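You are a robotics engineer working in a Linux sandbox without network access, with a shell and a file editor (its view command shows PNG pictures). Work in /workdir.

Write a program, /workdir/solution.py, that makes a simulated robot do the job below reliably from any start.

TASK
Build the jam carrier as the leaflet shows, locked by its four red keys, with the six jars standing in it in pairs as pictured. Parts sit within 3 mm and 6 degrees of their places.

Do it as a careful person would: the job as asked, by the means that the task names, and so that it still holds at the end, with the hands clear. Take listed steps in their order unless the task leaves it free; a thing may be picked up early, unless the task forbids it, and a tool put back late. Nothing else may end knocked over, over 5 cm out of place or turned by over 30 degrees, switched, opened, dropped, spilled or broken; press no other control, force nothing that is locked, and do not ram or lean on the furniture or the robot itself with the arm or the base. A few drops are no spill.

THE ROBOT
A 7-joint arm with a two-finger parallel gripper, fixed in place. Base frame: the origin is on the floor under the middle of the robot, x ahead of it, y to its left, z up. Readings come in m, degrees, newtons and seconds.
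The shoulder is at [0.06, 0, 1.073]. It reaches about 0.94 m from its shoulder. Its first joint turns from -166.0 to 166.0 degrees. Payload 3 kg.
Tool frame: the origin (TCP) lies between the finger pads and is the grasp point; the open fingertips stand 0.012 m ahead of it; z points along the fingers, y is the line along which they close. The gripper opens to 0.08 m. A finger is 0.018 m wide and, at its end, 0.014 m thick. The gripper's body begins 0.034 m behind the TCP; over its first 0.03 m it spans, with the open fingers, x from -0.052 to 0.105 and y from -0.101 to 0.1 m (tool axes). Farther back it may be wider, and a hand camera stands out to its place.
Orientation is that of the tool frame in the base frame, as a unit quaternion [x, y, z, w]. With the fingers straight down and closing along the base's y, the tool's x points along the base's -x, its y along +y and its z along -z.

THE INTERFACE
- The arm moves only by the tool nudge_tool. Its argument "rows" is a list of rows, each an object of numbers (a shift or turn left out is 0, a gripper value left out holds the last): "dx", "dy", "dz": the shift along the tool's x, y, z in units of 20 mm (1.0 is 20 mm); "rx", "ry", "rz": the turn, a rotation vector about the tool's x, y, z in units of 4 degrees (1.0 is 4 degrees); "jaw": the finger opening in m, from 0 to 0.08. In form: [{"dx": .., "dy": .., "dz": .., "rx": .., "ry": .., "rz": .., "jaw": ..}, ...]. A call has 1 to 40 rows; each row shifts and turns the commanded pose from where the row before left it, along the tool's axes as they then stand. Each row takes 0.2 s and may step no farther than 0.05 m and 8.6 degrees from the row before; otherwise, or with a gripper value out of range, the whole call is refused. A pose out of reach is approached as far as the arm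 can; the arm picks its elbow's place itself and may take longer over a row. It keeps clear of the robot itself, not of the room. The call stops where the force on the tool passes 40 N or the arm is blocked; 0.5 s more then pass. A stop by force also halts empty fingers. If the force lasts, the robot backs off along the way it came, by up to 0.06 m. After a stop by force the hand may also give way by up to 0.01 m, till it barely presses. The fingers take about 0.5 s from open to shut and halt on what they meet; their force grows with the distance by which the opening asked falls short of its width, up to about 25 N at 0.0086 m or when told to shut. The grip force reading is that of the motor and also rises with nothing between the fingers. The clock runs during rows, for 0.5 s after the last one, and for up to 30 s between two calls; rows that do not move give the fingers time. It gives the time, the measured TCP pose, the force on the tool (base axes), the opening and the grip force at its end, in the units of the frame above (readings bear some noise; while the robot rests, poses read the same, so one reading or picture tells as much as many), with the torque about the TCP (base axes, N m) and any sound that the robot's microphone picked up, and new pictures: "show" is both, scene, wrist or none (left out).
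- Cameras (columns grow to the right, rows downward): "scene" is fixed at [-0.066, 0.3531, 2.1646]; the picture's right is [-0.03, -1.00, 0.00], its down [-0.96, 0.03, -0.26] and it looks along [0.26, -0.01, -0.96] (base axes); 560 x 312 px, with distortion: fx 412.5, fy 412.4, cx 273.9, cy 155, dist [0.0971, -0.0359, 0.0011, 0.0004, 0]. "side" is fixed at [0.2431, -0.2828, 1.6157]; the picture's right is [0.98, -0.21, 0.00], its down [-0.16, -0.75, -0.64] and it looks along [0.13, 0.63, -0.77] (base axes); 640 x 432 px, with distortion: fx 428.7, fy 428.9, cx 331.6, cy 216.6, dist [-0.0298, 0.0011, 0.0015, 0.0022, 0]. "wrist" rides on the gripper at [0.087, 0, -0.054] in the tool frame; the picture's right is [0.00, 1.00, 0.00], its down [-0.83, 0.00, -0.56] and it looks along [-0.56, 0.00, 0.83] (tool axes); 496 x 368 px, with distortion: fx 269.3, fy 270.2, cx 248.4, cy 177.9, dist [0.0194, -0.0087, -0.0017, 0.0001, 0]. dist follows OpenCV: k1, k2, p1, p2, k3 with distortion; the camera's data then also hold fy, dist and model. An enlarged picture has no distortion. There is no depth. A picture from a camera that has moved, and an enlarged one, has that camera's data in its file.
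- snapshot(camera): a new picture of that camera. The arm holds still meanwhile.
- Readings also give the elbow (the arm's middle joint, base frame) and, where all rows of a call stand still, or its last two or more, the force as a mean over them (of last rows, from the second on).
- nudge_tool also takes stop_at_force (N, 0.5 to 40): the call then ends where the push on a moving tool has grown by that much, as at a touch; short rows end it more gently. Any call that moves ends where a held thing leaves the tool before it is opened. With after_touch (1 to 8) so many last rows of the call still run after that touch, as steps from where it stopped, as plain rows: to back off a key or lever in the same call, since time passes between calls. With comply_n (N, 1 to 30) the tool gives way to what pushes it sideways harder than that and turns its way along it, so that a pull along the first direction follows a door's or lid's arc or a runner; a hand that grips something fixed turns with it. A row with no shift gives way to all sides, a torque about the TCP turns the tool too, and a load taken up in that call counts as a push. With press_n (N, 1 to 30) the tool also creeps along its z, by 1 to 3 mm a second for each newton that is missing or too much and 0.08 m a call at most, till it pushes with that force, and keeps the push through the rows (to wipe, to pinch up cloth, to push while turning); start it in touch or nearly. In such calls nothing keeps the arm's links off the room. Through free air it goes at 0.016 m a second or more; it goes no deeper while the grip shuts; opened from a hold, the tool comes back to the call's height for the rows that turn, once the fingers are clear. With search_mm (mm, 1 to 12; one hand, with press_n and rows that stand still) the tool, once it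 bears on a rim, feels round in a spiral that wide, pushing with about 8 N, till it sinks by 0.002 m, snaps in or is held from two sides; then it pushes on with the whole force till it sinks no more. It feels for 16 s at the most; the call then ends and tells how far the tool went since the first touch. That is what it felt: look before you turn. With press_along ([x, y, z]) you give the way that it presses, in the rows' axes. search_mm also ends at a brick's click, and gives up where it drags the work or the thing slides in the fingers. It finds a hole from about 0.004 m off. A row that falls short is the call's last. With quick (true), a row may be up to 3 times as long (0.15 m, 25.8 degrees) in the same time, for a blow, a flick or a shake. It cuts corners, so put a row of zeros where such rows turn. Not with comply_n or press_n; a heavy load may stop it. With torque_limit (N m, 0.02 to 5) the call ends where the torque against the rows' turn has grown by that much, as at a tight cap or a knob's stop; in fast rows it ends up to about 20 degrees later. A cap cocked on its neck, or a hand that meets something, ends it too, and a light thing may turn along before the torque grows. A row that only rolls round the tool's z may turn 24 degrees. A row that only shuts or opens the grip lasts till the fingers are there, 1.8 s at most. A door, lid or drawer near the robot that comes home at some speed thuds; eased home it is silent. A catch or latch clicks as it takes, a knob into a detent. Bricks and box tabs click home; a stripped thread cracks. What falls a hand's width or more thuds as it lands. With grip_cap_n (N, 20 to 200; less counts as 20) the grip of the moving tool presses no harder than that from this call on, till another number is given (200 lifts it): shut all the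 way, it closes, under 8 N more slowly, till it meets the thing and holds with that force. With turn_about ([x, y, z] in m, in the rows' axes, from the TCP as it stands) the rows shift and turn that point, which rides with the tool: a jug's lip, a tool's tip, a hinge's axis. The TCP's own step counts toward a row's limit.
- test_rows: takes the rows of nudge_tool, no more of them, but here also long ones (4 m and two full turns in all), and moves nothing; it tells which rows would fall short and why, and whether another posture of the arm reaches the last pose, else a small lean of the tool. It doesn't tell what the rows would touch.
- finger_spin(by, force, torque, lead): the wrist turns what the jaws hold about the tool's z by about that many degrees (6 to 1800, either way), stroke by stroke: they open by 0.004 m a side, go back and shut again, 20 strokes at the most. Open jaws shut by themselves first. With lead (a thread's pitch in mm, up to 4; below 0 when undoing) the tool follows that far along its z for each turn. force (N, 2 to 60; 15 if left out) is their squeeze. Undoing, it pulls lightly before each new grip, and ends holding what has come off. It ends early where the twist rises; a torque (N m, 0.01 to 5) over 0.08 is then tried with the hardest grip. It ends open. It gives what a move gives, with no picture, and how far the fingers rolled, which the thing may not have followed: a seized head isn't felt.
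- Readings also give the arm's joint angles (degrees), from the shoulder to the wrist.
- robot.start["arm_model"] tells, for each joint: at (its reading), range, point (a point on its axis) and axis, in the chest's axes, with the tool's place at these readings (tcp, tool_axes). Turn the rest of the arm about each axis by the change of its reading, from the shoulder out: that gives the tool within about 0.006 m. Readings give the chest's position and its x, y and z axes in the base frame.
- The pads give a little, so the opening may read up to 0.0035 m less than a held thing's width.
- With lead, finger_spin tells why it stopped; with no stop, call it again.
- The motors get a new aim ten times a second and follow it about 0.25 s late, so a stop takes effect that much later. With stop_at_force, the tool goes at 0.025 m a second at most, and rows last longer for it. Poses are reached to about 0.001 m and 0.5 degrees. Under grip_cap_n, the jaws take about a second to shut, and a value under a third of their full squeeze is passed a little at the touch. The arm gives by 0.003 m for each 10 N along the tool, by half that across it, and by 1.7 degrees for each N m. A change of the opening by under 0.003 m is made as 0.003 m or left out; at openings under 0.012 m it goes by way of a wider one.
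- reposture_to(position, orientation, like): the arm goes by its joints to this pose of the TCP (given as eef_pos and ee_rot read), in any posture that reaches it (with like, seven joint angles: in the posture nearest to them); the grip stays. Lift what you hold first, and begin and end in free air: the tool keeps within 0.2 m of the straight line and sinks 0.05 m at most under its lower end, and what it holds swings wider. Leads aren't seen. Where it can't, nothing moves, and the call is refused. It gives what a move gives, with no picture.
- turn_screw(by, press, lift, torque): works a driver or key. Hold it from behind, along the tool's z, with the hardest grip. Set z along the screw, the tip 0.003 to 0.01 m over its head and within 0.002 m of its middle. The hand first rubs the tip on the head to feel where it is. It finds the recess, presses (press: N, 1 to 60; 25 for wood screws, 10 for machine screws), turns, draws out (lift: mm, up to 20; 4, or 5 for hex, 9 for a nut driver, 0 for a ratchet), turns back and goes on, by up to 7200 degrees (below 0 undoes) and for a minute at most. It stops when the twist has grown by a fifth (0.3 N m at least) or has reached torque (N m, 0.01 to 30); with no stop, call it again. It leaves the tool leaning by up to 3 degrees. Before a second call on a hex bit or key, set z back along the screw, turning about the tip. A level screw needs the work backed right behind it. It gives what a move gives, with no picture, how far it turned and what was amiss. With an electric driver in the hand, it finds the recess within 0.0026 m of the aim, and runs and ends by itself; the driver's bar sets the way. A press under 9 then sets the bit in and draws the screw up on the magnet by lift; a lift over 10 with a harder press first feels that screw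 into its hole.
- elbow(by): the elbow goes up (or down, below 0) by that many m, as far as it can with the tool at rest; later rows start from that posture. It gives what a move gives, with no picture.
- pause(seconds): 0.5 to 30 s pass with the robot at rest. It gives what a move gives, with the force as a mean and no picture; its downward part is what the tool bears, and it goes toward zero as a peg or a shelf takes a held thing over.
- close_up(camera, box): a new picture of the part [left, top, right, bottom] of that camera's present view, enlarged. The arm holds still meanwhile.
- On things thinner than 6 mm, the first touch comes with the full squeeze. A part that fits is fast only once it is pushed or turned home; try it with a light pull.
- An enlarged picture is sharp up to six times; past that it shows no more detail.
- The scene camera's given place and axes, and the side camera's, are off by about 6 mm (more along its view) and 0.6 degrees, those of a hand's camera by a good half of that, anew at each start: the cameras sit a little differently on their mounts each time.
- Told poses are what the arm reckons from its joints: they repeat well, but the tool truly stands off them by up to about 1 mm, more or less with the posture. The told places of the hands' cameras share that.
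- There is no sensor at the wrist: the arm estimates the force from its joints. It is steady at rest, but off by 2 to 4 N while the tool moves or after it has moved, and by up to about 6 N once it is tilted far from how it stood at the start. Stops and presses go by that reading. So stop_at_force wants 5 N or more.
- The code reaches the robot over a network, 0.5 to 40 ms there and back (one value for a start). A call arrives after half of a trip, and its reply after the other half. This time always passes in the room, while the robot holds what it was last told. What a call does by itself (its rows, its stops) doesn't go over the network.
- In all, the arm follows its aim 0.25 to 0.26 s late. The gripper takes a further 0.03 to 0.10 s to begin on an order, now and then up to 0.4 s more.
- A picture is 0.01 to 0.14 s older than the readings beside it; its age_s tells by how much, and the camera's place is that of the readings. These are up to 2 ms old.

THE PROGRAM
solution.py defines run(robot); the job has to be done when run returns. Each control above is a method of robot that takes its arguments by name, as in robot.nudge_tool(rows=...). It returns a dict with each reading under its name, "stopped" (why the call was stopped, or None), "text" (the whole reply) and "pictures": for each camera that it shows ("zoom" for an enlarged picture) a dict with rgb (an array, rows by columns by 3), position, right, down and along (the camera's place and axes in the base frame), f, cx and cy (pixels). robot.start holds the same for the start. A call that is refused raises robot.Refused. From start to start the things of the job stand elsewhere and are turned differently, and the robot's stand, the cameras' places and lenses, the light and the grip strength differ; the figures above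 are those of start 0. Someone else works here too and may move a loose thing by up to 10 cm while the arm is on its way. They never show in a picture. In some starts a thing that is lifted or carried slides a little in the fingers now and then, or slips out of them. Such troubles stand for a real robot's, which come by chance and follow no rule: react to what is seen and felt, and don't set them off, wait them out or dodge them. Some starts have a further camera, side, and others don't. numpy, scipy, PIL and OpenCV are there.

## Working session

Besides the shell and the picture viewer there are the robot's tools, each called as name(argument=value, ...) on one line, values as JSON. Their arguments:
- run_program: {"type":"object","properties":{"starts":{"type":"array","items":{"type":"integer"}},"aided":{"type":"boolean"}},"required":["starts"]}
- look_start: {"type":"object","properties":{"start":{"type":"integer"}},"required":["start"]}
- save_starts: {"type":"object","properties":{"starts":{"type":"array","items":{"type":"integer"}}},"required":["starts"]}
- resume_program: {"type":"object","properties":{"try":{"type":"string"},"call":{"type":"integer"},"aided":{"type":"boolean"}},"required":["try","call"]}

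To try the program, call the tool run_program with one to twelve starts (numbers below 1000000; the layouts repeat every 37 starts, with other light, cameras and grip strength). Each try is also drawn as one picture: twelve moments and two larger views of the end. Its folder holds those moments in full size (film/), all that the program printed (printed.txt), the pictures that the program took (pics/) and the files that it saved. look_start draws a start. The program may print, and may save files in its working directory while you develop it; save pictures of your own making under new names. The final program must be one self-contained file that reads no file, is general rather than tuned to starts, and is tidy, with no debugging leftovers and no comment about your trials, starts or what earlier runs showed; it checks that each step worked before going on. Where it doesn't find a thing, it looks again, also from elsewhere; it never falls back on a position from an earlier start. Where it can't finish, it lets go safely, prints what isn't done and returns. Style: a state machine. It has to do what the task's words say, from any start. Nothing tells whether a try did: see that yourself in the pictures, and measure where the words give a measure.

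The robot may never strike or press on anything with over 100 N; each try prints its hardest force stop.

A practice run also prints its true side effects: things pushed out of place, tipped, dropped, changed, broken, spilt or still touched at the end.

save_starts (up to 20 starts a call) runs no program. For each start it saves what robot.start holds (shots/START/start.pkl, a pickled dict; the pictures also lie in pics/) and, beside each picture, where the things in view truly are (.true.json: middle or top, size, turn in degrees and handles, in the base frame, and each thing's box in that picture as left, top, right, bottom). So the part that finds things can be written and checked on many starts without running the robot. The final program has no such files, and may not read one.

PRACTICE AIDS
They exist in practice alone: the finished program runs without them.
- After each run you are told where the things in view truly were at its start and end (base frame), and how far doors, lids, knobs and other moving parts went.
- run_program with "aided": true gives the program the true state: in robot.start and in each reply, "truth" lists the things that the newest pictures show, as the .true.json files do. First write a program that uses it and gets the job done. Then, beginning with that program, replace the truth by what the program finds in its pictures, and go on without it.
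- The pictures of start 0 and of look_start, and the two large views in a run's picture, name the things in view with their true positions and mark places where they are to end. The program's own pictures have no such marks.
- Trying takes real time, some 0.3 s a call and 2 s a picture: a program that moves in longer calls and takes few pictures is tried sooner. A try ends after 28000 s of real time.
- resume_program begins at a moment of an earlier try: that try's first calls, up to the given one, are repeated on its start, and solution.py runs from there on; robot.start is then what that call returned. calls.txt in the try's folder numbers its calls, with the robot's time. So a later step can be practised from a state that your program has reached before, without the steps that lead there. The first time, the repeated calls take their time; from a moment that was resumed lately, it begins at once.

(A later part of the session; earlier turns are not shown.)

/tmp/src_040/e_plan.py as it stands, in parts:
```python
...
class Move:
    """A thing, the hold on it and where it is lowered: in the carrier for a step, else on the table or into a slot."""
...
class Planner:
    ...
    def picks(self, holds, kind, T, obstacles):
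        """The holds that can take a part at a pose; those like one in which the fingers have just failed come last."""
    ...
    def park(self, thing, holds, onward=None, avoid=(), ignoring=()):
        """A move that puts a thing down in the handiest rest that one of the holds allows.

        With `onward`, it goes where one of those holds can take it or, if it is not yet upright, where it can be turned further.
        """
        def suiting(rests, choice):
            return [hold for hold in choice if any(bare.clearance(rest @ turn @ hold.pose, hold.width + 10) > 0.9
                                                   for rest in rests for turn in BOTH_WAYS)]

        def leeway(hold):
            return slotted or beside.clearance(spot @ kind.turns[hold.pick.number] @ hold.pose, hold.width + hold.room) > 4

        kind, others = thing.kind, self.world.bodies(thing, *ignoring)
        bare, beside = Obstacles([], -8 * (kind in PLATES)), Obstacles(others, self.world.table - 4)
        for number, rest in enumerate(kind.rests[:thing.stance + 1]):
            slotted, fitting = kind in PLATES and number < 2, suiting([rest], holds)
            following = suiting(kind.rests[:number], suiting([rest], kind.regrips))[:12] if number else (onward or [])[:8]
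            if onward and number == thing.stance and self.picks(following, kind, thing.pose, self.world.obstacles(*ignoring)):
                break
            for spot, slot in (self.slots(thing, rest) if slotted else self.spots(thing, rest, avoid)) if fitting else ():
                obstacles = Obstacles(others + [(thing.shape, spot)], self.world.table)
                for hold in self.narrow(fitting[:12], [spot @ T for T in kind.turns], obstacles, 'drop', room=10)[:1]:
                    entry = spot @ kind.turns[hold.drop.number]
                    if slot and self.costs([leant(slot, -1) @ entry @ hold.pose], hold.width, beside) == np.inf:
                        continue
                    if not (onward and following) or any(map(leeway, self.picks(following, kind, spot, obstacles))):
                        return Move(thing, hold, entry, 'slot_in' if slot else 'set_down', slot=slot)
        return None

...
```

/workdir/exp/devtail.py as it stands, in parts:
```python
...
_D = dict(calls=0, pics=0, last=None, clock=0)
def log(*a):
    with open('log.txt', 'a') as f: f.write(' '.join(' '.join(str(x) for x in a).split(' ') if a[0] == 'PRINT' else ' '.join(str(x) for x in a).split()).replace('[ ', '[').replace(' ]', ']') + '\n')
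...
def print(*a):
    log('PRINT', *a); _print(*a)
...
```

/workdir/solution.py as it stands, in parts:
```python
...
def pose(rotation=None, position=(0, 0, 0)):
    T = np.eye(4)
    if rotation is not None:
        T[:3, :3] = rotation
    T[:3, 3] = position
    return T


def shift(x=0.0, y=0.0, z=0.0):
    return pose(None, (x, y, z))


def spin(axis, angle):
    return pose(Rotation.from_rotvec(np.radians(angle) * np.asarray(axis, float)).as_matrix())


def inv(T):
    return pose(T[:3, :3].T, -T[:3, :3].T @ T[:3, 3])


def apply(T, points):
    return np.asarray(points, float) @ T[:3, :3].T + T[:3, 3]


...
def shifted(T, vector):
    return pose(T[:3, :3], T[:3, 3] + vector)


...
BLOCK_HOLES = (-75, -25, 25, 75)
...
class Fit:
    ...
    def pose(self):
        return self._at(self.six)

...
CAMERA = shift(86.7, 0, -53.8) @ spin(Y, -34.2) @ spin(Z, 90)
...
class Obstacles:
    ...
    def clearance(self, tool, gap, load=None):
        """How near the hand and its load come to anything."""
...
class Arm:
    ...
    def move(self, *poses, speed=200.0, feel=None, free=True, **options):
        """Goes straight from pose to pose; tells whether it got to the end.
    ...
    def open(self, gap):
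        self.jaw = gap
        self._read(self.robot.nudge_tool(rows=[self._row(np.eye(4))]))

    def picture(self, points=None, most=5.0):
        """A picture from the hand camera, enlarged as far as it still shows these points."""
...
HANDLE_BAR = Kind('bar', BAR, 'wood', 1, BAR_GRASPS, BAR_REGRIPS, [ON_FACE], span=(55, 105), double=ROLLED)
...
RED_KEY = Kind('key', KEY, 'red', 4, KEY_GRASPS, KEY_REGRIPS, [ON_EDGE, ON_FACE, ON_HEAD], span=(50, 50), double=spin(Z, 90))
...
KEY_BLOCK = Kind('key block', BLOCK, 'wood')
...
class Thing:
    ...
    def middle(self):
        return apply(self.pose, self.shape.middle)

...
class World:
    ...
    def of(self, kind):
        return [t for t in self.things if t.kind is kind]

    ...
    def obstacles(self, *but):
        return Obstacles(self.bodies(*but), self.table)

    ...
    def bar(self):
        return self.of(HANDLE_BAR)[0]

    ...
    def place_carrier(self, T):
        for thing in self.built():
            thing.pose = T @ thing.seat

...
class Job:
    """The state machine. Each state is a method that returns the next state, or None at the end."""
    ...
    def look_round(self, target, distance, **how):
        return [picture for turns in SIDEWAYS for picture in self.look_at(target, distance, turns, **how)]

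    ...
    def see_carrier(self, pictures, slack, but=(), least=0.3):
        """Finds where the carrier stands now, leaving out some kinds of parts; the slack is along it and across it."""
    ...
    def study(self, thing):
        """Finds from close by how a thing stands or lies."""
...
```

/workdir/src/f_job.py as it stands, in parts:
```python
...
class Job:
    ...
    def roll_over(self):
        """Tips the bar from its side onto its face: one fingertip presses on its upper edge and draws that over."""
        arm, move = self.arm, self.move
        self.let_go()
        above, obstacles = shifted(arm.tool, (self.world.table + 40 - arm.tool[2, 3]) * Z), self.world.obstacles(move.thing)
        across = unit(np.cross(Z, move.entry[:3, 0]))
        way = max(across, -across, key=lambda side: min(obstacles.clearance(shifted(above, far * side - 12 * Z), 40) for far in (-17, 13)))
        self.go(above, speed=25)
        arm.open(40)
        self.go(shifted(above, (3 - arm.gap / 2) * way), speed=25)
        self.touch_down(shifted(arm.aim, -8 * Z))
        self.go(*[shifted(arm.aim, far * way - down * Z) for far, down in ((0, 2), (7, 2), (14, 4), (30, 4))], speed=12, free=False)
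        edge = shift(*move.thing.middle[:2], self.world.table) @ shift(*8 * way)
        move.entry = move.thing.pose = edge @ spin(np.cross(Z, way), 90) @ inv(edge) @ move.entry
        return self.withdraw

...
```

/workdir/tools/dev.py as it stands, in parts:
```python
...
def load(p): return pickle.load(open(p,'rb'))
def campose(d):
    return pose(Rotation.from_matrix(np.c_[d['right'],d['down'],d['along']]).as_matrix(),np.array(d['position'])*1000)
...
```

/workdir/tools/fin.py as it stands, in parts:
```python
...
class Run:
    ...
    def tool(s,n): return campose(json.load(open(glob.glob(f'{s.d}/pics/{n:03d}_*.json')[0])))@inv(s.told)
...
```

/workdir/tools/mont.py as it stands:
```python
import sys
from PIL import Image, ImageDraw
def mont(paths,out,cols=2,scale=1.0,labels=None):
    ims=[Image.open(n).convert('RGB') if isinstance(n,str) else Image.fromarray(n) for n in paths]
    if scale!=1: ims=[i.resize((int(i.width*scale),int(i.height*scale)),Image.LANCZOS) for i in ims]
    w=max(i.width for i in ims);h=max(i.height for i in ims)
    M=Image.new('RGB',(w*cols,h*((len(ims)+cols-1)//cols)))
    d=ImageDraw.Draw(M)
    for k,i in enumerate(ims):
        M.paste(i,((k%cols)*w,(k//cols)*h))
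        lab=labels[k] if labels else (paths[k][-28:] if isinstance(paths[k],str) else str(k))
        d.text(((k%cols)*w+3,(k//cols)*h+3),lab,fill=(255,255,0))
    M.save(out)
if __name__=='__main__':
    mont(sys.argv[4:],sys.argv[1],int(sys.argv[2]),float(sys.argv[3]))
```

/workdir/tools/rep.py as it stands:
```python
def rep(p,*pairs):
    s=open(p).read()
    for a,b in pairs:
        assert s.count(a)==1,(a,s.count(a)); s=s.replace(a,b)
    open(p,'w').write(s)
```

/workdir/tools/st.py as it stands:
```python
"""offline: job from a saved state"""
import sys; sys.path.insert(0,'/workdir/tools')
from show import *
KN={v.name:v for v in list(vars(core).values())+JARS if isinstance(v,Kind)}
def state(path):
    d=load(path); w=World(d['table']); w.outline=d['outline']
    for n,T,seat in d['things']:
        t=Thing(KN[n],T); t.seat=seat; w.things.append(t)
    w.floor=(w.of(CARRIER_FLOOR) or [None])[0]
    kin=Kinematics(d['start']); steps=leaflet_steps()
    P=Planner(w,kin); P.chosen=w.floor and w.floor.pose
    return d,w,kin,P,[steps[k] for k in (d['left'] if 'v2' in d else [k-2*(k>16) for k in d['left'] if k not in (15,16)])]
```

View /tmp/m.png

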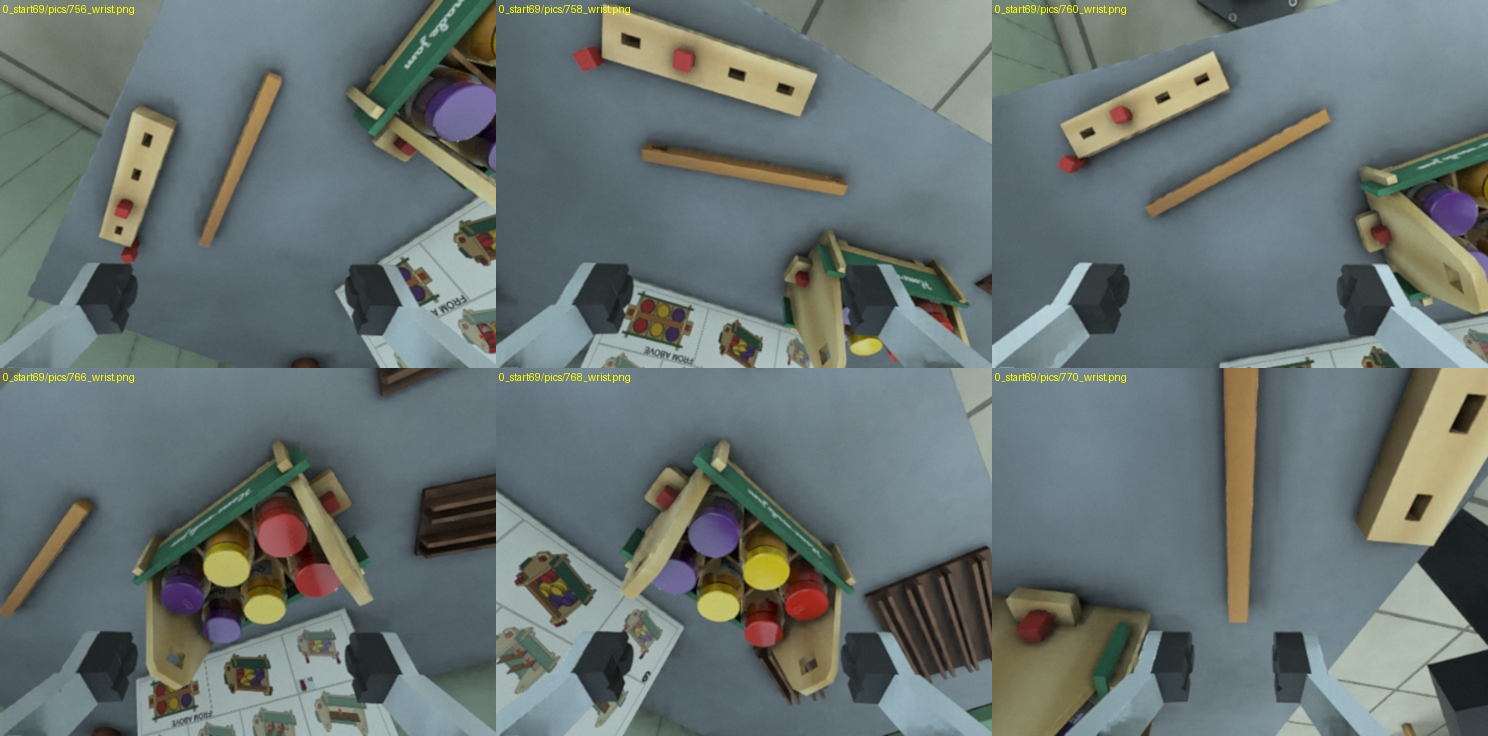

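```bash
cd /workdir; cat > /tmp/mk69b.py <<'E'
import sys; sys.path.insert(0,'/workdir/tools')
from st import *
import json
d,w,K,P,steps=state('/workdir/runs/038_start32/world.pkl')
mount,grey,table=pickle.load(open('/tmp/m69.pkl','rb'))
w.floor.pose=shift(460,559,table)@spin(Z,-38)
for s in steps[:15]:
    t=[t for t in w.of(s.kind) if t.seat is None][0]; t.seat=s.goals[0][0]
w.place_carrier(w.floor.pose)
w.bar.pose=shift(541,312,table)@spin(Z,-31)@HANDLE_BAR.rests[1]
w.of(RED_KEY)[3].pose=w.of(KEY_BLOCK)[0].pose@shift(min(BLOCK_HOLES,key=lambda x:np.linalg.norm(apply(w.of(KEY_BLOCK)[0].pose,(x,0,0))-w.of(RED_KEY)[3].middle)),0,4)
cams={}
for n in ('scene','wrist'):
    j=json.load(open(f'/workdir/runs/040_start69/pics/000_{n}.json')); j['rgb']=(312,560,3) if n=='scene' else (368,496,3); cams[n]=j
aim=campose(json.load(open('/workdir/runs/040_start69/pics/768_wrist.json')))@inv(CAMERA)
d.update(things=[(t.kind.name,t.pose,t.seat) for t in w.things],mount=mount,grey=grey,table=table,aim=aim,jaw=80,left=[15,16],may_drag=False,calls=0,pics=0,cams=cams)
pickle.dump(d,open('/workdir/runs/040_start69/state.pkl','wb'))
for t in w.things: print(t.kind.name,t.middle.round(),t.seat is not None)
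print(cams['wrist'])
E
OMP_NUM_THREADS=1 python /tmp/mk69b.py
cat > exp/x_roll.py <<'E'


# ---- development only: begin by looking for the bar, and picture the roll
_choose0 = Job.choose
def _choose1(self):
    if not _D.get('begun'):
        _D['begun'] = 1; self.arm.aim = self.arm.tool; self.lost = [self.world.bar]
        self.see_carrier(self.look_round(self.world.floor.middle, 340), (8, 5))
        self.study(self.world.of(RED_KEY)[2])
        return self.resume
    _D['n'] = _D.get('n', 0) + 1
    if _D['n'] > 4 and len(self.steps) == 2 and self.world.bar.seat is None: return None
    return _choose0(self)
Job.choose = _choose1
_td0 = Job.touch_down
def _td1(self, tool):
    _td0(self, tool); log('   touched at', self.arm.tool[2, 3] - self.world.table, self.arm.force); self.arm.picture()
Job.touch_down = _td1
_wd0 = Job.withdraw
def _wd1(self):
    if self.move.step is None: self.arm.picture()
    return _wd0(self)
Job.withdraw = _wd1
E
python tools/build.py resume=runs/040_start69/state.pkl extra=exp/x_roll.py && python -c "import runpy; runpy.run_path('solution.py')"; sed -n 767,771p runs/040_start69/calls.txt
python - <<'E'
import sys; sys.path.insert(0,'tools')
from rep import rep
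rep('src/e_plan.py',
('''            following = suiting(kind.rests[:number], suiting([rest], kind.regrips))[:12] if number else (onward or [])[:8]
''','''            following = suiting(kind.rests[:number], suiting([rest], kind.regrips))[:12] if number else (onward or kind.grasps[:3])[:8]
'''),
('''        With `onward`, it goes where one of those holds can take it or, if it is not yet upright, where it can be turned further.
''','''        It goes where it can be taken again or, if it is not yet upright, be turned further; with `onward`, only there, for those holds.
'''),
('''                break
            for spot, slot in (self.slots''','''                break
            cramped = []
            for spot, slot in (self.slots'''),
('''                    if not (onward and following) or any(map(leeway, self.picks(following, kind, spot, obstacles))):
                        return Move(thing, hold, entry, 'slot_in' if slot else 'set_down', slot=slot)
''','''                    move = Move(thing, hold, entry, 'slot_in' if slot else 'set_down', slot=slot)
                    if not following or any(map(leeway, self.picks(following, kind, spot, obstacles))):
                        return move
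                    cramped += [move] * (not onward)
                if len(cramped) > 30:
                    break
            if cramped:
                return cramped[0]
'''))
E
head -20 tools/show.py
```

```text
floor [460. 559. 758.] True
rack of the sides [126. 695. 751.] False
side [499. 609. 787.] True
side [421. 509. 787.] True
long divider [460. 559. 779.] True
short divider [484. 540. 782.] True
short divider [436. 578. 782.] True
rack of the ends [346. 834. 754.] False
end [385. 617. 820.] True
end [535. 501. 820.] True
damson jar [392. 571. 801.] True
damson jar [432. 622. 801.] True
quince jar [440. 534. 801.] True
quince jar [480. 584. 801.] True
tomato jar [488. 496. 801.] True
tomato jar [528. 547. 801.] True
key block [561. 170. 752.] False
bar [537. 305. 750.] False
leaflet [742. 631. 872.] False
key [375. 626. 763.] True
key [545. 492. 763.] True
key [664. 128. 759.] False
key [581. 156. 763.] False
{'position': [-0.0458, 0.555, 1.0688], 'right': [0.0009, 1.0, 0.0001], 'down': [0.8269, -0.0008, 0.5624], 'along': [0.5624, -0.0004, -0.8269], 'f': 269.3, 'cx': 248.4, 'cy': 177.9, 'fy': 270.2, 'dist': [0.0194, -0.0087, -0.0017, 0.0001, 0], 'model': 'radial', 'age_s': 0.036, 'rgb': (368, 496, 3)}
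767 1059.0 s nudge_tool
768 1059.9 s nudge_tool
769 1060.8 s nudge_tool
770 1064.3 s nudge_tool
771 1065.7 s nudge_tool
"""show.py RUNDIR n1 n2 ... : pictures with the last fits drawn (cyan) ; suffix r = raw"""
import sys; sys.path.insert(0,'/workdir/tools')
from dev import *
def getpic(d,n):
    r=load(f'{d}/p{n:03d}.pkl'); p=Picture(dict(rgb=r['rgb'],f=r['f'][0],fy=r['f'][1],cx=r['c'][0],cy=r['c'][1]),r['tool'],inv(r['tool'])@r['camera'],fingers(r['tool'],r['gap']),r['grey'])
    p.rgb=r['rgb'].astype(np.float32); p.truth=r.get('truth'); p.gap=r['gap']; return p
def getfits(d):
    out=[]; f=open(f'{d}/fits.pkl','rb')
    while True:
        try: x=pickle.load(f)
        except EOFError: return out
        x['shape']=getattr(core,x['shape']) if isinstance(x['shape'],str) else Group([(getattr(core,n),T) for n,T in x['shape']])
        x['others']=[(getattr(core,n),T) for n,T in x['others']]; out.append(x)
if __name__=='__main__':
    ims=[];labs=[]; cols=3; sc=1
    for a in sys.argv[1:]:
        if a.startswith('runs'): d=a; F=getfits(d) if os.path.exists(d+'/fits.pkl') else []; continue
        if a.startswith('c'): cols=int(a[1:]); continue
        if a.startswith('x'): sc=float(a[1:]); continue
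        n=int(a.rstrip('r')); p=getpic(d,n); im=cv2.resize(p.rgb.astype(np.uint8),None,fx=sc,fy=sc,interpolation=cv2.INTER_CUBIC)
```

```bash
cd /workdir; head -12 tools/dev.py; (OMP_NUM_THREADS=1 nohup sh -c 'python /tmp/p32b.py; python tools/plantest.py "[0,1,2,3,4,5,6,7,8,9,10,11,12,13,14,15,16,17,18,19]"' > /tmp/plan_new.txt 2>&1 &) ; sleep 2; echo started
```

```text
import glob,pickle,sys,os,time
import numpy as np
_src=''.join(open(f).read() for f in sorted(glob.glob('/workdir/src/*.py')))
import os as _os; _t='/tmp/core_%d.tmp'%_os.getpid(); open(_t,'w').write(_src); _os.replace(_t,'/tmp/core.py')
sys.path.insert(0,'/tmp'); sys.path.insert(0,'/workdir/tools')
from core import *
import core
from mont import mont
np.set_printoptions(precision=2,suppress=True,linewidth=200)
STARTS=[1,2,3,4,5,6,8,11,13,16,17,19]
def load(p): return pickle.load(open(p,'rb'))
def campose(d):
started
```

resume_program(try="040_start69", call=768)

```text
start 69: the program ran to its end; ended at 1356 s after 203 calls; force stops 0; side effects: none; picture: runs/041_start69/film.png
truly, at the start (base frame, m): carrier floor middle [0.504, 0.597, 0.752], turned -49.0 degrees; carrier end middle [0.325, 0.822, 0.827], turned -63.0 degrees; carrier side middle [0.143, 0.708, 0.771], turned -52.0 degrees; short divider middle [0.036, 0.715, 0.766], turned -52.0 degrees; carrier end middle [0.369, 0.845, 0.827], turned -63.0 degrees; carrier side middle [0.174, 0.732, 0.771], turned -52.0 degrees; short divider middle [0.122, 0.603, 0.766], turned -52.0 degrees; long divider middle [0.111, 0.683, 0.769], turned -52.0 degrees; handle bar middle [0.361, 0.467, 0.748], turned 95.0 degrees; wooden key middle [0.428, 0.35, 0.759], turned 102.0 degrees; wooden key middle [0.508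, 0.311, 0.759], turned 6.0 degrees; wooden key middle [0.581, 0.155, 0.763], turned -35.0 degrees; wooden key middle [0.664, 0.126, 0.759], turned -1.0 degrees; damson jam jar middle [0.732, 0.341, 0.777], turned 170.0 degrees; damson jam jar middle [0.523, 0.385, 0.777], turned -38.0 degrees; quince jam jar middle [0.716, 0.208, 0.777], turned -36.0 degrees
truly, at the end (base frame, m): carrier floor middle [0.46, 0.559, 0.752], turned -38.0 degrees; carrier end middle [0.534, 0.5, 0.82], turned -128.0 degrees; carrier side middle [0.42, 0.509, 0.787], turned -38.0 degrees; short divider middle [0.484, 0.54, 0.782], turned -131.0 degrees; carrier end middle [0.386, 0.618, 0.82], turned 52.0 degrees; carrier side middle [0.5, 0.609, 0.787], turned 142.0 degrees; short divider middle [0.436, 0.578, 0.782], turned 52.0 degrees; long divider middle [0.46, 0.559, 0.779], turned 142.0 degrees; handle bar middle [0.459, 0.559, 0.876], turned 141.0 degrees; wooden key middle [0.545, 0.491, 0.763], turned 142.0 degrees; wooden key middle [0.375, 0.627, 0.763], turned 142.0 degrees; wooden key middle [0.545, 0.491, 0.883], turned -38.0 degrees; wooden key middle [0.375, 0.627, 0.883], turned 142.0 degrees; damson jam jar middle [0.49, 0.496, 0.801], turned -12.0 degrees; damson jam jar middle [0.529, 0.546, 0.801], turned -43.0 degrees; quince jam jar middle [0.484, 0.583, 0.801], turned -46.0 degrees
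The damson jar does not look as if it is in its place.
The damson jar does not look as if it is in its place.
The tomato jar does not look as if it is in its place.
The tomato jar does not look as if it is in its place.
steps left 0 troubles 1
```

```bash
cd /workdir; grep -v "^   fit" runs/041_start69/log.txt | cut -c1-190 | head -60; cat /tmp/plan_new.txt | cut -c1-330
```

```text
fit see_carrier group [1, 2] six [0.1 0.2 0.2 0.1 0.1 -0.2] sup 0.73 n 788
FOUND key [3, 4] (array([664. , 126.8, 759.2]), 'up', array([-0., -0., 1.]))
== search left 2 call 10 t 1077.1 cpu 3 mb 145 q [13. 26. 0. 104. -10. 62. -33.]
fit sight BLOCK [5, 6, 7] six [-0.1 0.8 -0.5 -0.1 -0. 0.1] sup 0.84 n 331
fit sight KEY [5, 6, 7] six [0.4 0.4 -0.6 -0. 0. 1.7] sup 0.68 n 50
fit sight KEY [5, 6, 7] six [0. 1. -0.3 -0. -0. -0.6] sup 0.68 n 44
FOUND bar [5, 6, 7] (array([649.8, 340.4, 749.5]), 'up', array([-0., 1., 0.]))
FOUND bar [8, 9] (array([650.9, 340.7, 748.8]), 'up', array([-0., 1., 0.]))
fit see_carrier group [10, 11] six [0.2 -0.2 -0. 0.1 0. -0.1] sup 0.74 n 780
== choose left 2 call 24 t 1100.8 cpu 7 mb 164 q [36. 16. 13. 110. -4. 54. -43.]
== locate bar call 24 t 1100.8 cpu 8 mb 164 q [36. 16. 13. 110. -4. 54. -43.]
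fit sight BAR [13] six [-0.3 -0.8 1.6 -0. -0.1 0.1] sup 0.91 n 175
fit sight BAR [13] six [4.4 0.7 -0.1 -0. -0. 0.] sup 0.50 n 177
fit sight BAR [13, 14] six [-0.6 -0. 0.6 -0. 0.3 -0.] sup 0.90 n 348
fit sight BAR [13, 14] six [1.2 -1.8 0.7 0. -0.3 0.] sup 0.47 n 367
== grip bar call 30 t 1108.7 cpu 9 mb 164 q [34. 50. -7. 86. 8. 44. 24.]
move grip True err [-0.1 -0.1 0.2] ang 0.22 F [0. 1.4 -2.3] gap 29.5
closed 15.7 F [0.5 0.9 -1.7]
== lift bar call 32 t 1111.2 cpu 9 mb 164 q [34. 53. -6. 85. 8. 42. 24.]
move lift True err [0. -0.3 -0.1] ang 0.18 F [-1.7 1.6 -2.7] gap 15.7
== carry bar call 33 t 1113.3 cpu 9 mb 164 q [34. 49. -7. 87. 7. 44. 25.]
fit see_held BAR [15] six [-0. -0.1 1.7 -0. -0.6 -0.] sup 0.83 n 135
== bring bar call 34 t 1113.3 cpu 9 mb 164 q [34. 49. -7. 87. 7. 44. 25.]
== set_down bar call 35 t 1114.4 cpu 9 mb 164 q [30. 54. -7. 75. 7. 52. 21.]
fit see_held BAR [16] six [0. -0. 0.7 -0. 0.3 -0.] sup 0.83 n 135
move set_down True err [-0.2 -0.4 -0.2] ang 0.17 F [-0.7 2.1 -0.8] gap 15.7
== roll_over bar call 38 t 1117.4 cpu 9 mb 164 q [30. 59. -6. 74. 7. 48. 22.]
STOP nudge_tool stopped in row 5: the force on the tool changed by as much as was asked; the commanded pose now lies on the row's line, as far along as the tool got | clock: 1124.1 eef_pos: 
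move touch_down False err [-0. 0.5 3.9] ang 0.38 F [-0.6 -0.1 -1.4] gap 39.4
move go True err [-0.3 -0.7 -0.6] ang 0.11 F [-0.5 0.6 -1.] gap 39.6
touched at 31.750175999593694 [0. 0.8 -1.]
move go True err [0.1 -0.7 -0.5] ang 0.11 F [-0.4 0.7 -0.7] gap 39.6
== verify bar call 50 t 1130.9 cpu 9 mb 164 q [31. 49. -7. 75. 6. 56. 23.]
fit sight BAR [19] six [5.2 -7.7 0.6 0. -0.2 -1.8] sup 0.86 n 178
== choose left 2 call 50 t 1130.9 cpu 9 mb 164 q [31. 49. -7. 75. 6. 56. 23.]
== locate bar call 50 t 1130.9 cpu 9 mb 164 q [31. 49. -7. 75. 6. 56. 23.]
fit sight BAR [21] six [-5.5 0. 0.1 -0. 0.1 -0.1] sup 0.94 n 172
fit sight BAR [21] six [-9.8 1.9 -0.5 -0. 0.1 -0.1] sup 0.49 n 166
fit sight BAR [21, 22] six [0.7 0. -0.4 0. 0.1 -0.] sup 0.90 n 325
fit sight BAR [21, 22] six [-1. 1.9 -1.8 -0. 0.3 0.1] sup 0.46 n 314
== grip bar call 56 t 1134.6 cpu 10 mb 164 q [41. 47. -14. 102. -2. 18. 37.]
move grip True err [-0.2 0.2 -0.3] ang 0.24 F [0.8 0.5 -1.9] gap 33.7
closed 19.4 F [1.4 0.7 -0.9]
== lift bar call 58 t 1137.2 cpu 10 mb 164 q [40. 50. -13. 100. -1. 16. 36.]
move lift True err [-0. -0.2 -0.2] ang 0.32 F [-0.9 1.6 -2.6] gap 19.4 part-seat [238.1 -34.6 -92.6 -0.1 0.1 -143.7]
== carry bar call 59 t 1139.2 cpu 10 mb 164 q [41. 45. -13. 102. -2. 19. 36.]
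fit see_held BAR [23] six [0.2 -0.2 0.4 -0. -0.2 -0.1] sup 0.66 n 149
== bring bar call 60 t 1139.2 cpu 10 mb 164 q [41. 45. -13. 102. -2. 19. 36.]
== thread_bar bar call 62 t 1145.3 cpu 10 mb 164 q [6. 51. 35. 73. -11. 68. -106.]
fit see_held BAR [24] six [0.1 0.1 0.4 -0.1 2.4 -0.] sup 0.61 n 145
fit see_held BAR [24] six [0.3 0. 0.7 -0.1 2.7 -0.] sup 0.62 n 144
fit see_held BAR [24] six [-12.8 0.1 5.8 -0. 3. -0.] sup 0.63 n 152
fit see_carrier group [24] six [-0. -0.1 -0.7 0. -0. -0.2] sup 0.66 n 99
fit see_held BAR [25] six [-0.1 -0. 0.8 -0. 0.6 0.] sup 0.68 n 144
fit see_carrier group [25] six [0.3 0.5 -0.2 0. 0. -0.2] sup 0.61 n 94
move go True err [0.3 -0.4 0.] ang 0.24 F [-0.2 1. -2.] gap 19.4 part-seat [134.2 -0.4 0.1 0. 0.2 0.]
move go True err [0.3 -0. -0.4] ang 0.24 F [-0.7 -1.3 -2.1] gap 19.4 part-seat [125.2 -0. -0.3 0. 0.2 0.]
move push True err [0.5 0.3 -0.1] ang 0.24 F [-1.4 1.8 -1.8] gap 19.4 part-seat [110.4 0.3 -0. 0. 0.2 0.]
fit see_held BAR [26] six [-0.1 -0. 0. -0. -0.1 0.] sup 0.66 n 137
fit see_carrier group [26] six [-0.8 -0.2 -0.3 0. 0.1 0.1] sup 0.71 n 114
038_start32 set_down damson jar w 45 at [ 0.  0. 72.] lean 0 Access(number=np.int64(8), back=0) Access(number=np.int64(23), back=0) from [522.8 385.8 740. ] to [250.1 465.1 740.2] -130 True True spare [58.7 37.6] 14s
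038_start32 set_down damson jar w 45 at [ 0.  0. 72.] lean 0 Access(number=np.int64(10), back=0) Access(number=np.int64(7), back=0) from [250.1 465.1 740.2] to [200.1 515.1 740.2] 70 True True spare [21.2 43.9] 10s
038_start32 set_down bar w 20 at [-20.6   0.   16.7] lean -18 Access(number=np.int64(0), back=0) Access(number=np.int64(0), back=0) from [360.  467.6 739.8] to [600.1 215.1 740.2] 150 True True spare [44.1 56.8] 5s
038_start32 drag floor w 48 at [111.   0.  20.] lean 0 Access(number=0, back=0) Access(number=0, back=0) from [503.  596.9 740.2] to [440.1 560.1 740.2] -39 True True spare [24.9 33.8] 2s
038_start32 slide_on end w 10 at [  0.   0. 152.] lean -30 Access(number=np.int64(0), back=0) Access(number=np.int64(0), back=0) from [323.5 822.  748.1] to [329.3 648.9 740.2] 51 True True spare [13.2 43.8] 0s
038_start32 set_down end w 10 at [ 19.   0. 136.] lean 60 Access(number=np.int64(1), back=0) Access(number=np.int64(0), back=0) from [367.9 845.  748. ] to [325.1 440.1 740.2] 120 True True spare [10.8 61.8] 2s
038_start32 slide_on end w 10 at [  0.   0. 152.] lean 0 Access(number=np.int64(0), back=0) Access(number=np.int64(0), back=0) from [325.1 440.1 740.2] to [550.9 471.3 740.2] -129 True True spare [39.3 21.5] 0s
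038_start32 drop_key key w 16 at [-10.   0.  38.] lean -38 Access(number=np.int64(1), back=0) Access(number=np.int64(0), back=0) from [427.5 349.9 740.1] to [355.4 628.  748.2] -39 True True spare [41.  11.5] 1s
038_start32 set_down key w 16 at [-5.  0. 35.] lean 0 Access(number=np.int64(1), back=0) Access(number=np.int64(0), back=0) from [507.7 311.6 740.1] to [400.1 340.1 740.2] 30 True True spare [46.6 33.8] 2s
038_start32 drop_key key w 16 at [-10.   0.  38.] lean -38 Access(number=np.int64(1), back=0) Access(number=np.int64(0), back=0) from [400.1 340.1 740.2] to [524.8 492.2 748.2] 141 True True spare [36.1 47.2] 1s
038_start36 set_down quince jar w 45 at [ 0.  0. 72.] lean 0 Access(number=np.int64(11), back=0) Access(number=np.int64(23), back=0) from [566.8 461.6 739.3] to [250.1 365.1 739.6] -130 True True spare [55.6 20.5] 13s
038_start36 drag floor w 48 at [111.   0.  20.] lean 0 Access(number=0, back=0) Access(number=0, back=0) from [357.5 519.5 739.6] to [420.1 560.1 739.6] 155 True True spare [58.5 53.2] 2s
038_start36 slide_on end w 10 at [  0.   0. 152.] lean 0 Access(number=np.int64(0), back=0) Access(number=np.int64(0), back=0) from [186.4 734.8 747.9] to [548.9 500.4 739.6] -115 True True spare [20.  21.6] 1s
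038_start36 slide_on end w 10 at [  0.   0. 152.] lean 10 Access(number=np.int64(0), back=0) Access(number=np.int64(0), back=0) from [211.  778.3 747.8] to [291.3 619.8 739.6] 65 True True spare [16.9 60.5] 0s
038_start36 drag floor w 10 at [-95.   0. 152.] lean 0 Access(number=np.int64(0), back=0) Access(number=0, back=0) from [449.5 547.3 739.6] to [420.  559.8 739.6] 157 True True spare [20.9 23.5] 0s
038_start36 set_down key w 16 at [11.8  0.  26.9] lean 80 Access(number=np.int64(1), back=0) Access(number=np.int64(1), back=0) from [378.6 175.5 747.2] to [634.6  56.6 747.6] 31 True True spare [15.7 56.3] 2s
038_start36 drop_key key w 16 at [-10.5   0.   38. ] lean -42 Access(number=np.int64(1), back=0) Access(number=np.int64(0), back=0) from [634.6  56.6 747.6] to [519.9 517.6 747.6] 157 True True spare [51.3 33.7] 1s
038_start36 set_down key w 16 at [-6.  0. 35.] lean -20 Access(number=np.int64(1), back=0) Access(number=np.int64(0), back=0) from [472.2 265.  739.5] to [650.1  65.1 739.6] 30 True True spare [17.  40.4] 2s
038_start36 drop_key key w 16 at [-10.   0.  38.] lean -38 Access(number=np.int64(0), back=0) Access(number=np.int64(0), back=0) from [650.1  65.1 739.6] to [320.  602.  747.6] -23 True True spare [41.  22.3] 1s
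0:  [set_down quince jar 0]37/75 [drag floor 0] e51/53 e47/53 k88/99 [set_down key 0]29/45 k31/68 s67/124 s79/125 l112/184 s165/212 s65/173F q79/124 quince jar@8129/184 damson jar@8105/135 damson jar@8145/184 tomato jar@866/124 tomato jar@843/124 bar@1863/175 k66/184 k52/184 t 39
1:  [set_down damson jar 0]55/99 [set_down quince jar 0]29/45 [drag floor 0] e50/53 e53/53 k78/105 k121/185 s108/154 s82/124 l76/118 s129/183F s95/184F q87/124 quince jar@8101/184 damson jar@8100/184 [set_down damson jar 45]41/70 damson jar@898/184 tomato jar@854/124 tomato jar@874/125 bar@1880/158 k144/184 k72/184 t 39
2:  [set_down damson jar 0]27/45 [set_down quince jar 0]66/80 [drag floor 0] e50/54 e54/54 [set_down key 90]53/63 [set_down key 60]50/76F k97/158 k63/87 s105/130 s120/176 l53/118 s89/184F s68/182F q97/133 quince jar@883/124 damson jar@8103/124 damson jar@888/152 tomato jar@878/124 tomato jar@843/124 bar@1845/158 k46/184 k48/184 
3:  [set_down quince jar 0]58/63 [drag floor 0] e50/54 e48/54 k89/99 k66/100 s82/124 s116/182 l77/124 s107/184 s83/183F q88/124 quince jar@883/124 damson jar@8100/149 damson jar@8130/184 tomato jar@8119/184 tomato jar@2294/188 bar@1841/158 k67/184 k106/184 t 28
4:  [set_down damson jar 0]81/99 [set_down quince jar 0]47/62 [set_down damson jar 0]83/99 [set_down tomato jar 15]38/48 [set_down tomato jar 0]27/45 [drag floor 0] e45/53 e46/53 [set_down key 180]68/99 [set_down key 143]74/98 [set_down key 60]65/81 k67/106 k34/68 s89/124 s72/146 l78/118 s78/184 s66/183F q93/124 quince jar@877/1
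5:  [set_down damson jar 0]87/99 [drag floor 0] e50/53 end@1052/53 k99/129 k195/199 s96/124 s87/124 l77/118 s68/137F s116/184 q68/124 quince jar@8142/184 damson jar@8132/184 damson jar@854/146 tomato jar@8120/185 tomato jar@862/126 bar@1864/158 k64/184 key@3858/184 t 35
6:  [drag floor 0] e53/58 e53/53 k84/99 k54/79 s104/128 s79/158 l48/118 s77/132F s75/132F q127/184 quince jar@8109/184 damson jar@8144/184 damson jar@845/124 tomato jar@839/124 tomato jar@845/127 bar@1869/158 key@3873/184 k63/184 t 29
7:  [set_down damson jar 0]80/99 [drag floor 0] e65/103 e67/133 k77/132 k57/68 s94/147 s63/124 l61/118 s103/174 s101/183 q55/124 quince jar@878/125 damson jar@880/143 damson jar@857/124 tomato jar@860/124 tomato jar@852/124 bar@18101/158 key@3890/184 key@38109/184 t 31
8:  [set_down bar 18]45/69 [drag floor 0] e50/53 e53/54 k192/204F k97/184 s91/124 s111/176 l73/118 s119/146 s94/145 q48/124 quince jar@877/124 damson jar@875/124 damson jar@872/124 tomato jar@849/124 tomato jar@22108/184 b71/177 k103/184 k45/184 t 33
9:  [drag floor 0] end@1051/53 end@2051/53 k81/129 k59/88 s65/124 s118/175 l120/184 s145/184 s98/183 q65/124 quince jar@846/124 damson jar@878/124 damson jar@851/124 tomato jar@865/124 tomato jar@835/124 bar@1849/158 k52/184 [set_down key 0]26/45 k64/184 t 28
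10:  [set_down damson jar 0]91/99 [set_down quince jar 0]55/95 [drag floor 0] e50/54 e53/54 k89/100 [set_down key 0]71/139 k83/112 s93/125 s86/124 l63/120 s107/184 s103/184 q85/124 quince jar@870/124 damson jar@8133/184 damson jar@8140/184 tomato jar@863/124 tomato jar@8122/185 bar@1056/158 k42/184 k60/184 t 59
11:  [drag floor 0] e50/54 end@1053/54 [set_down damson jar 0]68/99 k50/68F k73/131F s103/124 s92/126 l123/184 s118/182 s104/183 q91/184 quince jar@8114/124 damson jar@874/129 damson jar@860/124 tomato jar@864/124 tomato jar@867/124 bar@1885/158 key@3888/179 k86/185 t 35
12:  [set_down damson jar 0]54/72 [set_down quince jar 0]94/100 [drag floor 0] e55/79 end@3046/60 k54/70F [set_down key 20]27/47 k46/71 s72/124 s135/184 l55/118 s71/133F s100/184 q68/124 quince jar@859/124 damson jar@857/137 damson jar@8144/184 tomato jar@8139/184 tomato jar@843/130 bar@1838/158 k93/184 k75/184 t 45
13:  [set_down damson jar 0]75/99 [set_down quince jar 0]79/99 [drag floor 0] e57/102 end@1051/53 [set_down key 20]47/74F k82/113F [set_down key 20]45/48F k36/68F s101/124 s96/137 l122/184 s106/183 s59/132F q61/124 quince jar@872/124 damson jar@8142/184 damson jar@851/124 tomato jar@8123/184 tomato jar@1542/124 bar@1853/158 key@
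14:  [set_down quince jar 0]26/45 [drag floor 0] e50/54 e53/54 k90/99 [set_down key 0]74/99 k71/100 s74/125 s99/127 l63/118 s116/184 s104/184 q114/184 quince jar@8116/185 damson jar@891/124 damson jar@849/124 tomato jar@844/124 tomato jar@844/130 bar@1853/158 k103/184 key@20132/189F t 42
15:  [set_down quince jar 0]47/50 [drag floor 0] e51/54 end@4543/54F k114/149 k90/123 s102/124 s97/143 l86/118 s151/184 s73/183F q82/124 quince jar@8103/184 damson jar@8144/184 damson jar@1568/124 tomato jar@8104/185 tomato jar@3044/124 bar@1860/158 k58/179 k66/184 t 44
16:  [set_down quince jar 0]26/45 [drag floor 0] end@1050/53 end@2050/53 k98/110 [set_down key 0]31/45 k128/184 s71/124 s99/151 l97/184 s80/132 s97/183 q102/184 quince jar@886/165 damson jar@886/161 damson jar@1552/124 tomato jar@847/124 tomato jar@8116/185 bar@1839/160 k85/184 k63/184 t 44
17:  [set_down quince jar 0]80/99 [drag floor 0] end@3044/54 [set_down end 90]59/95 e50/95 k57/83 k106/120F s115/158 s92/124 l60/118 s92/183F s116/184 q71/124 quince jar@875/124 damson jar@837/124 damson jar@851/124 tomato jar@864/124 tomato jar@886/185 bar@1842/158 k43/184 k60/184 t 47
18:  [set_down quince jar 0]92/100 [drag floor 0] e105/178 e106/184 [set_down key 0]46/76 k56/82 [set_down key 0]36/50 k92/138F s109/151 s86/124 l66/118 s87/182F s65/181F q92/124 quince jar@8110/184 damson jar@858/124 damson jar@844/124 tomato jar@859/124 tomato jar@898/185 bar@1847/158 k56/184 [set_down key 0]27/45 k68/184 t 72
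19:  [set_down quince jar 0]92/99 [drag floor 0] e52/54 end@4570/153F k39/69F k92/99 s107/137 s90/124 l123/184 s84/141 s80/184F q93/124 quince jar@8116/185 damson jar@840/124 damson jar@8120/186 tomato jar@864/124 tomato jar@8106/184 bar@1849/158 k50/184 k96/184 t 36
```

```bash
cd /workdir; pkill -f plantest; cp /tmp/src_040/e_plan.py src/e_plan.py 2>/dev/null || ls -R /tmp/src_040
python - <<'E'
import sys; sys.path.insert(0,'tools')
from rep import rep
rep('src/f_job.py',
('''        way = max(across, -across, key=lambda side: min(obstacles.clearance(shifted(above, far * side - 12 * Z), 40) for far in (-17, 13)))
''','''        way = max(across, -across,
                  key=lambda side: min(obstacles.clearance(shifted(above, far * side - 12 * Z), 40) for far in (-17, 13)))
'''))
E
diff -r /tmp/src_040 src; python tools/build.py final && python -c "import runpy; runpy.run_path('solution.py')" && awk '{ if (length>m) m=length } END {print m}' solution.py; grep -n "print(\|open(" solution.py | grep -v "arm.open\|def open"; md5sum solution.py; rm -rf /tmp/src_042; cp -r src /tmp/src_042; cp solution.py /tmp/solution_v4.py
```

```text
diff -r /tmp/src_040/f_job.py src/f_job.py
389c389
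<         """Tips the bar from its side onto its face, with one fingertip that follows its upper edge."""
---
>         """Tips the bar from its side onto its face: one fingertip presses on its upper edge and draws that over."""
391,392c391,392
<         self.let_go(24)
<         start, obstacles = shifted(arm.tool, (self.world.table + 26.5 - arm.tool[2, 3]) * Z), self.world.obstacles(move.thing)
---
>         self.let_go()
>         above, obstacles = shifted(arm.tool, (self.world.table + 40 - arm.tool[2, 3]) * Z), self.world.obstacles(move.thing)
394,397c394,400
<         way = max(across, -across, key=lambda side: obstacles.clearance(shifted(start, 35 * side), arm.gap))
<         touch = shifted(start, ((arm.gap - move.width) / 2 + 1) * way)
<         self.go(start, speed=25)
<         self.go(*[shifted(touch, far * way + up * Z) for far, up in ((0, 0), (4.5, 3.6), (10, 6), (16, 6.8), (20, 6.8))], speed=12)
---
>         way = max(across, -across,
>                   key=lambda side: min(obstacles.clearance(shifted(above, far * side - 12 * Z), 40) for far in (-17, 13)))
>         self.go(above, speed=25)
>         arm.open(40)
>         self.go(shifted(above, (3 - arm.gap / 2) * way), speed=25)
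>         self.touch_down(shifted(arm.aim, -8 * Z))
>         self.go(*[shifted(arm.aim, far * way - down * Z) for far, down in ((0, 2), (7, 2), (14, 4), (30, 4))], speed=12, free=False)
138
2429:                print(f'The {thing.kind.name} does not look as if it is in its place.')
2524:        print(f'Stopped because {self.troubles[-1]}. Not done:', ', '.join(left) or 'the last look')
722346d7fb27f23dcdc0c294b7936c59  solution.py
```

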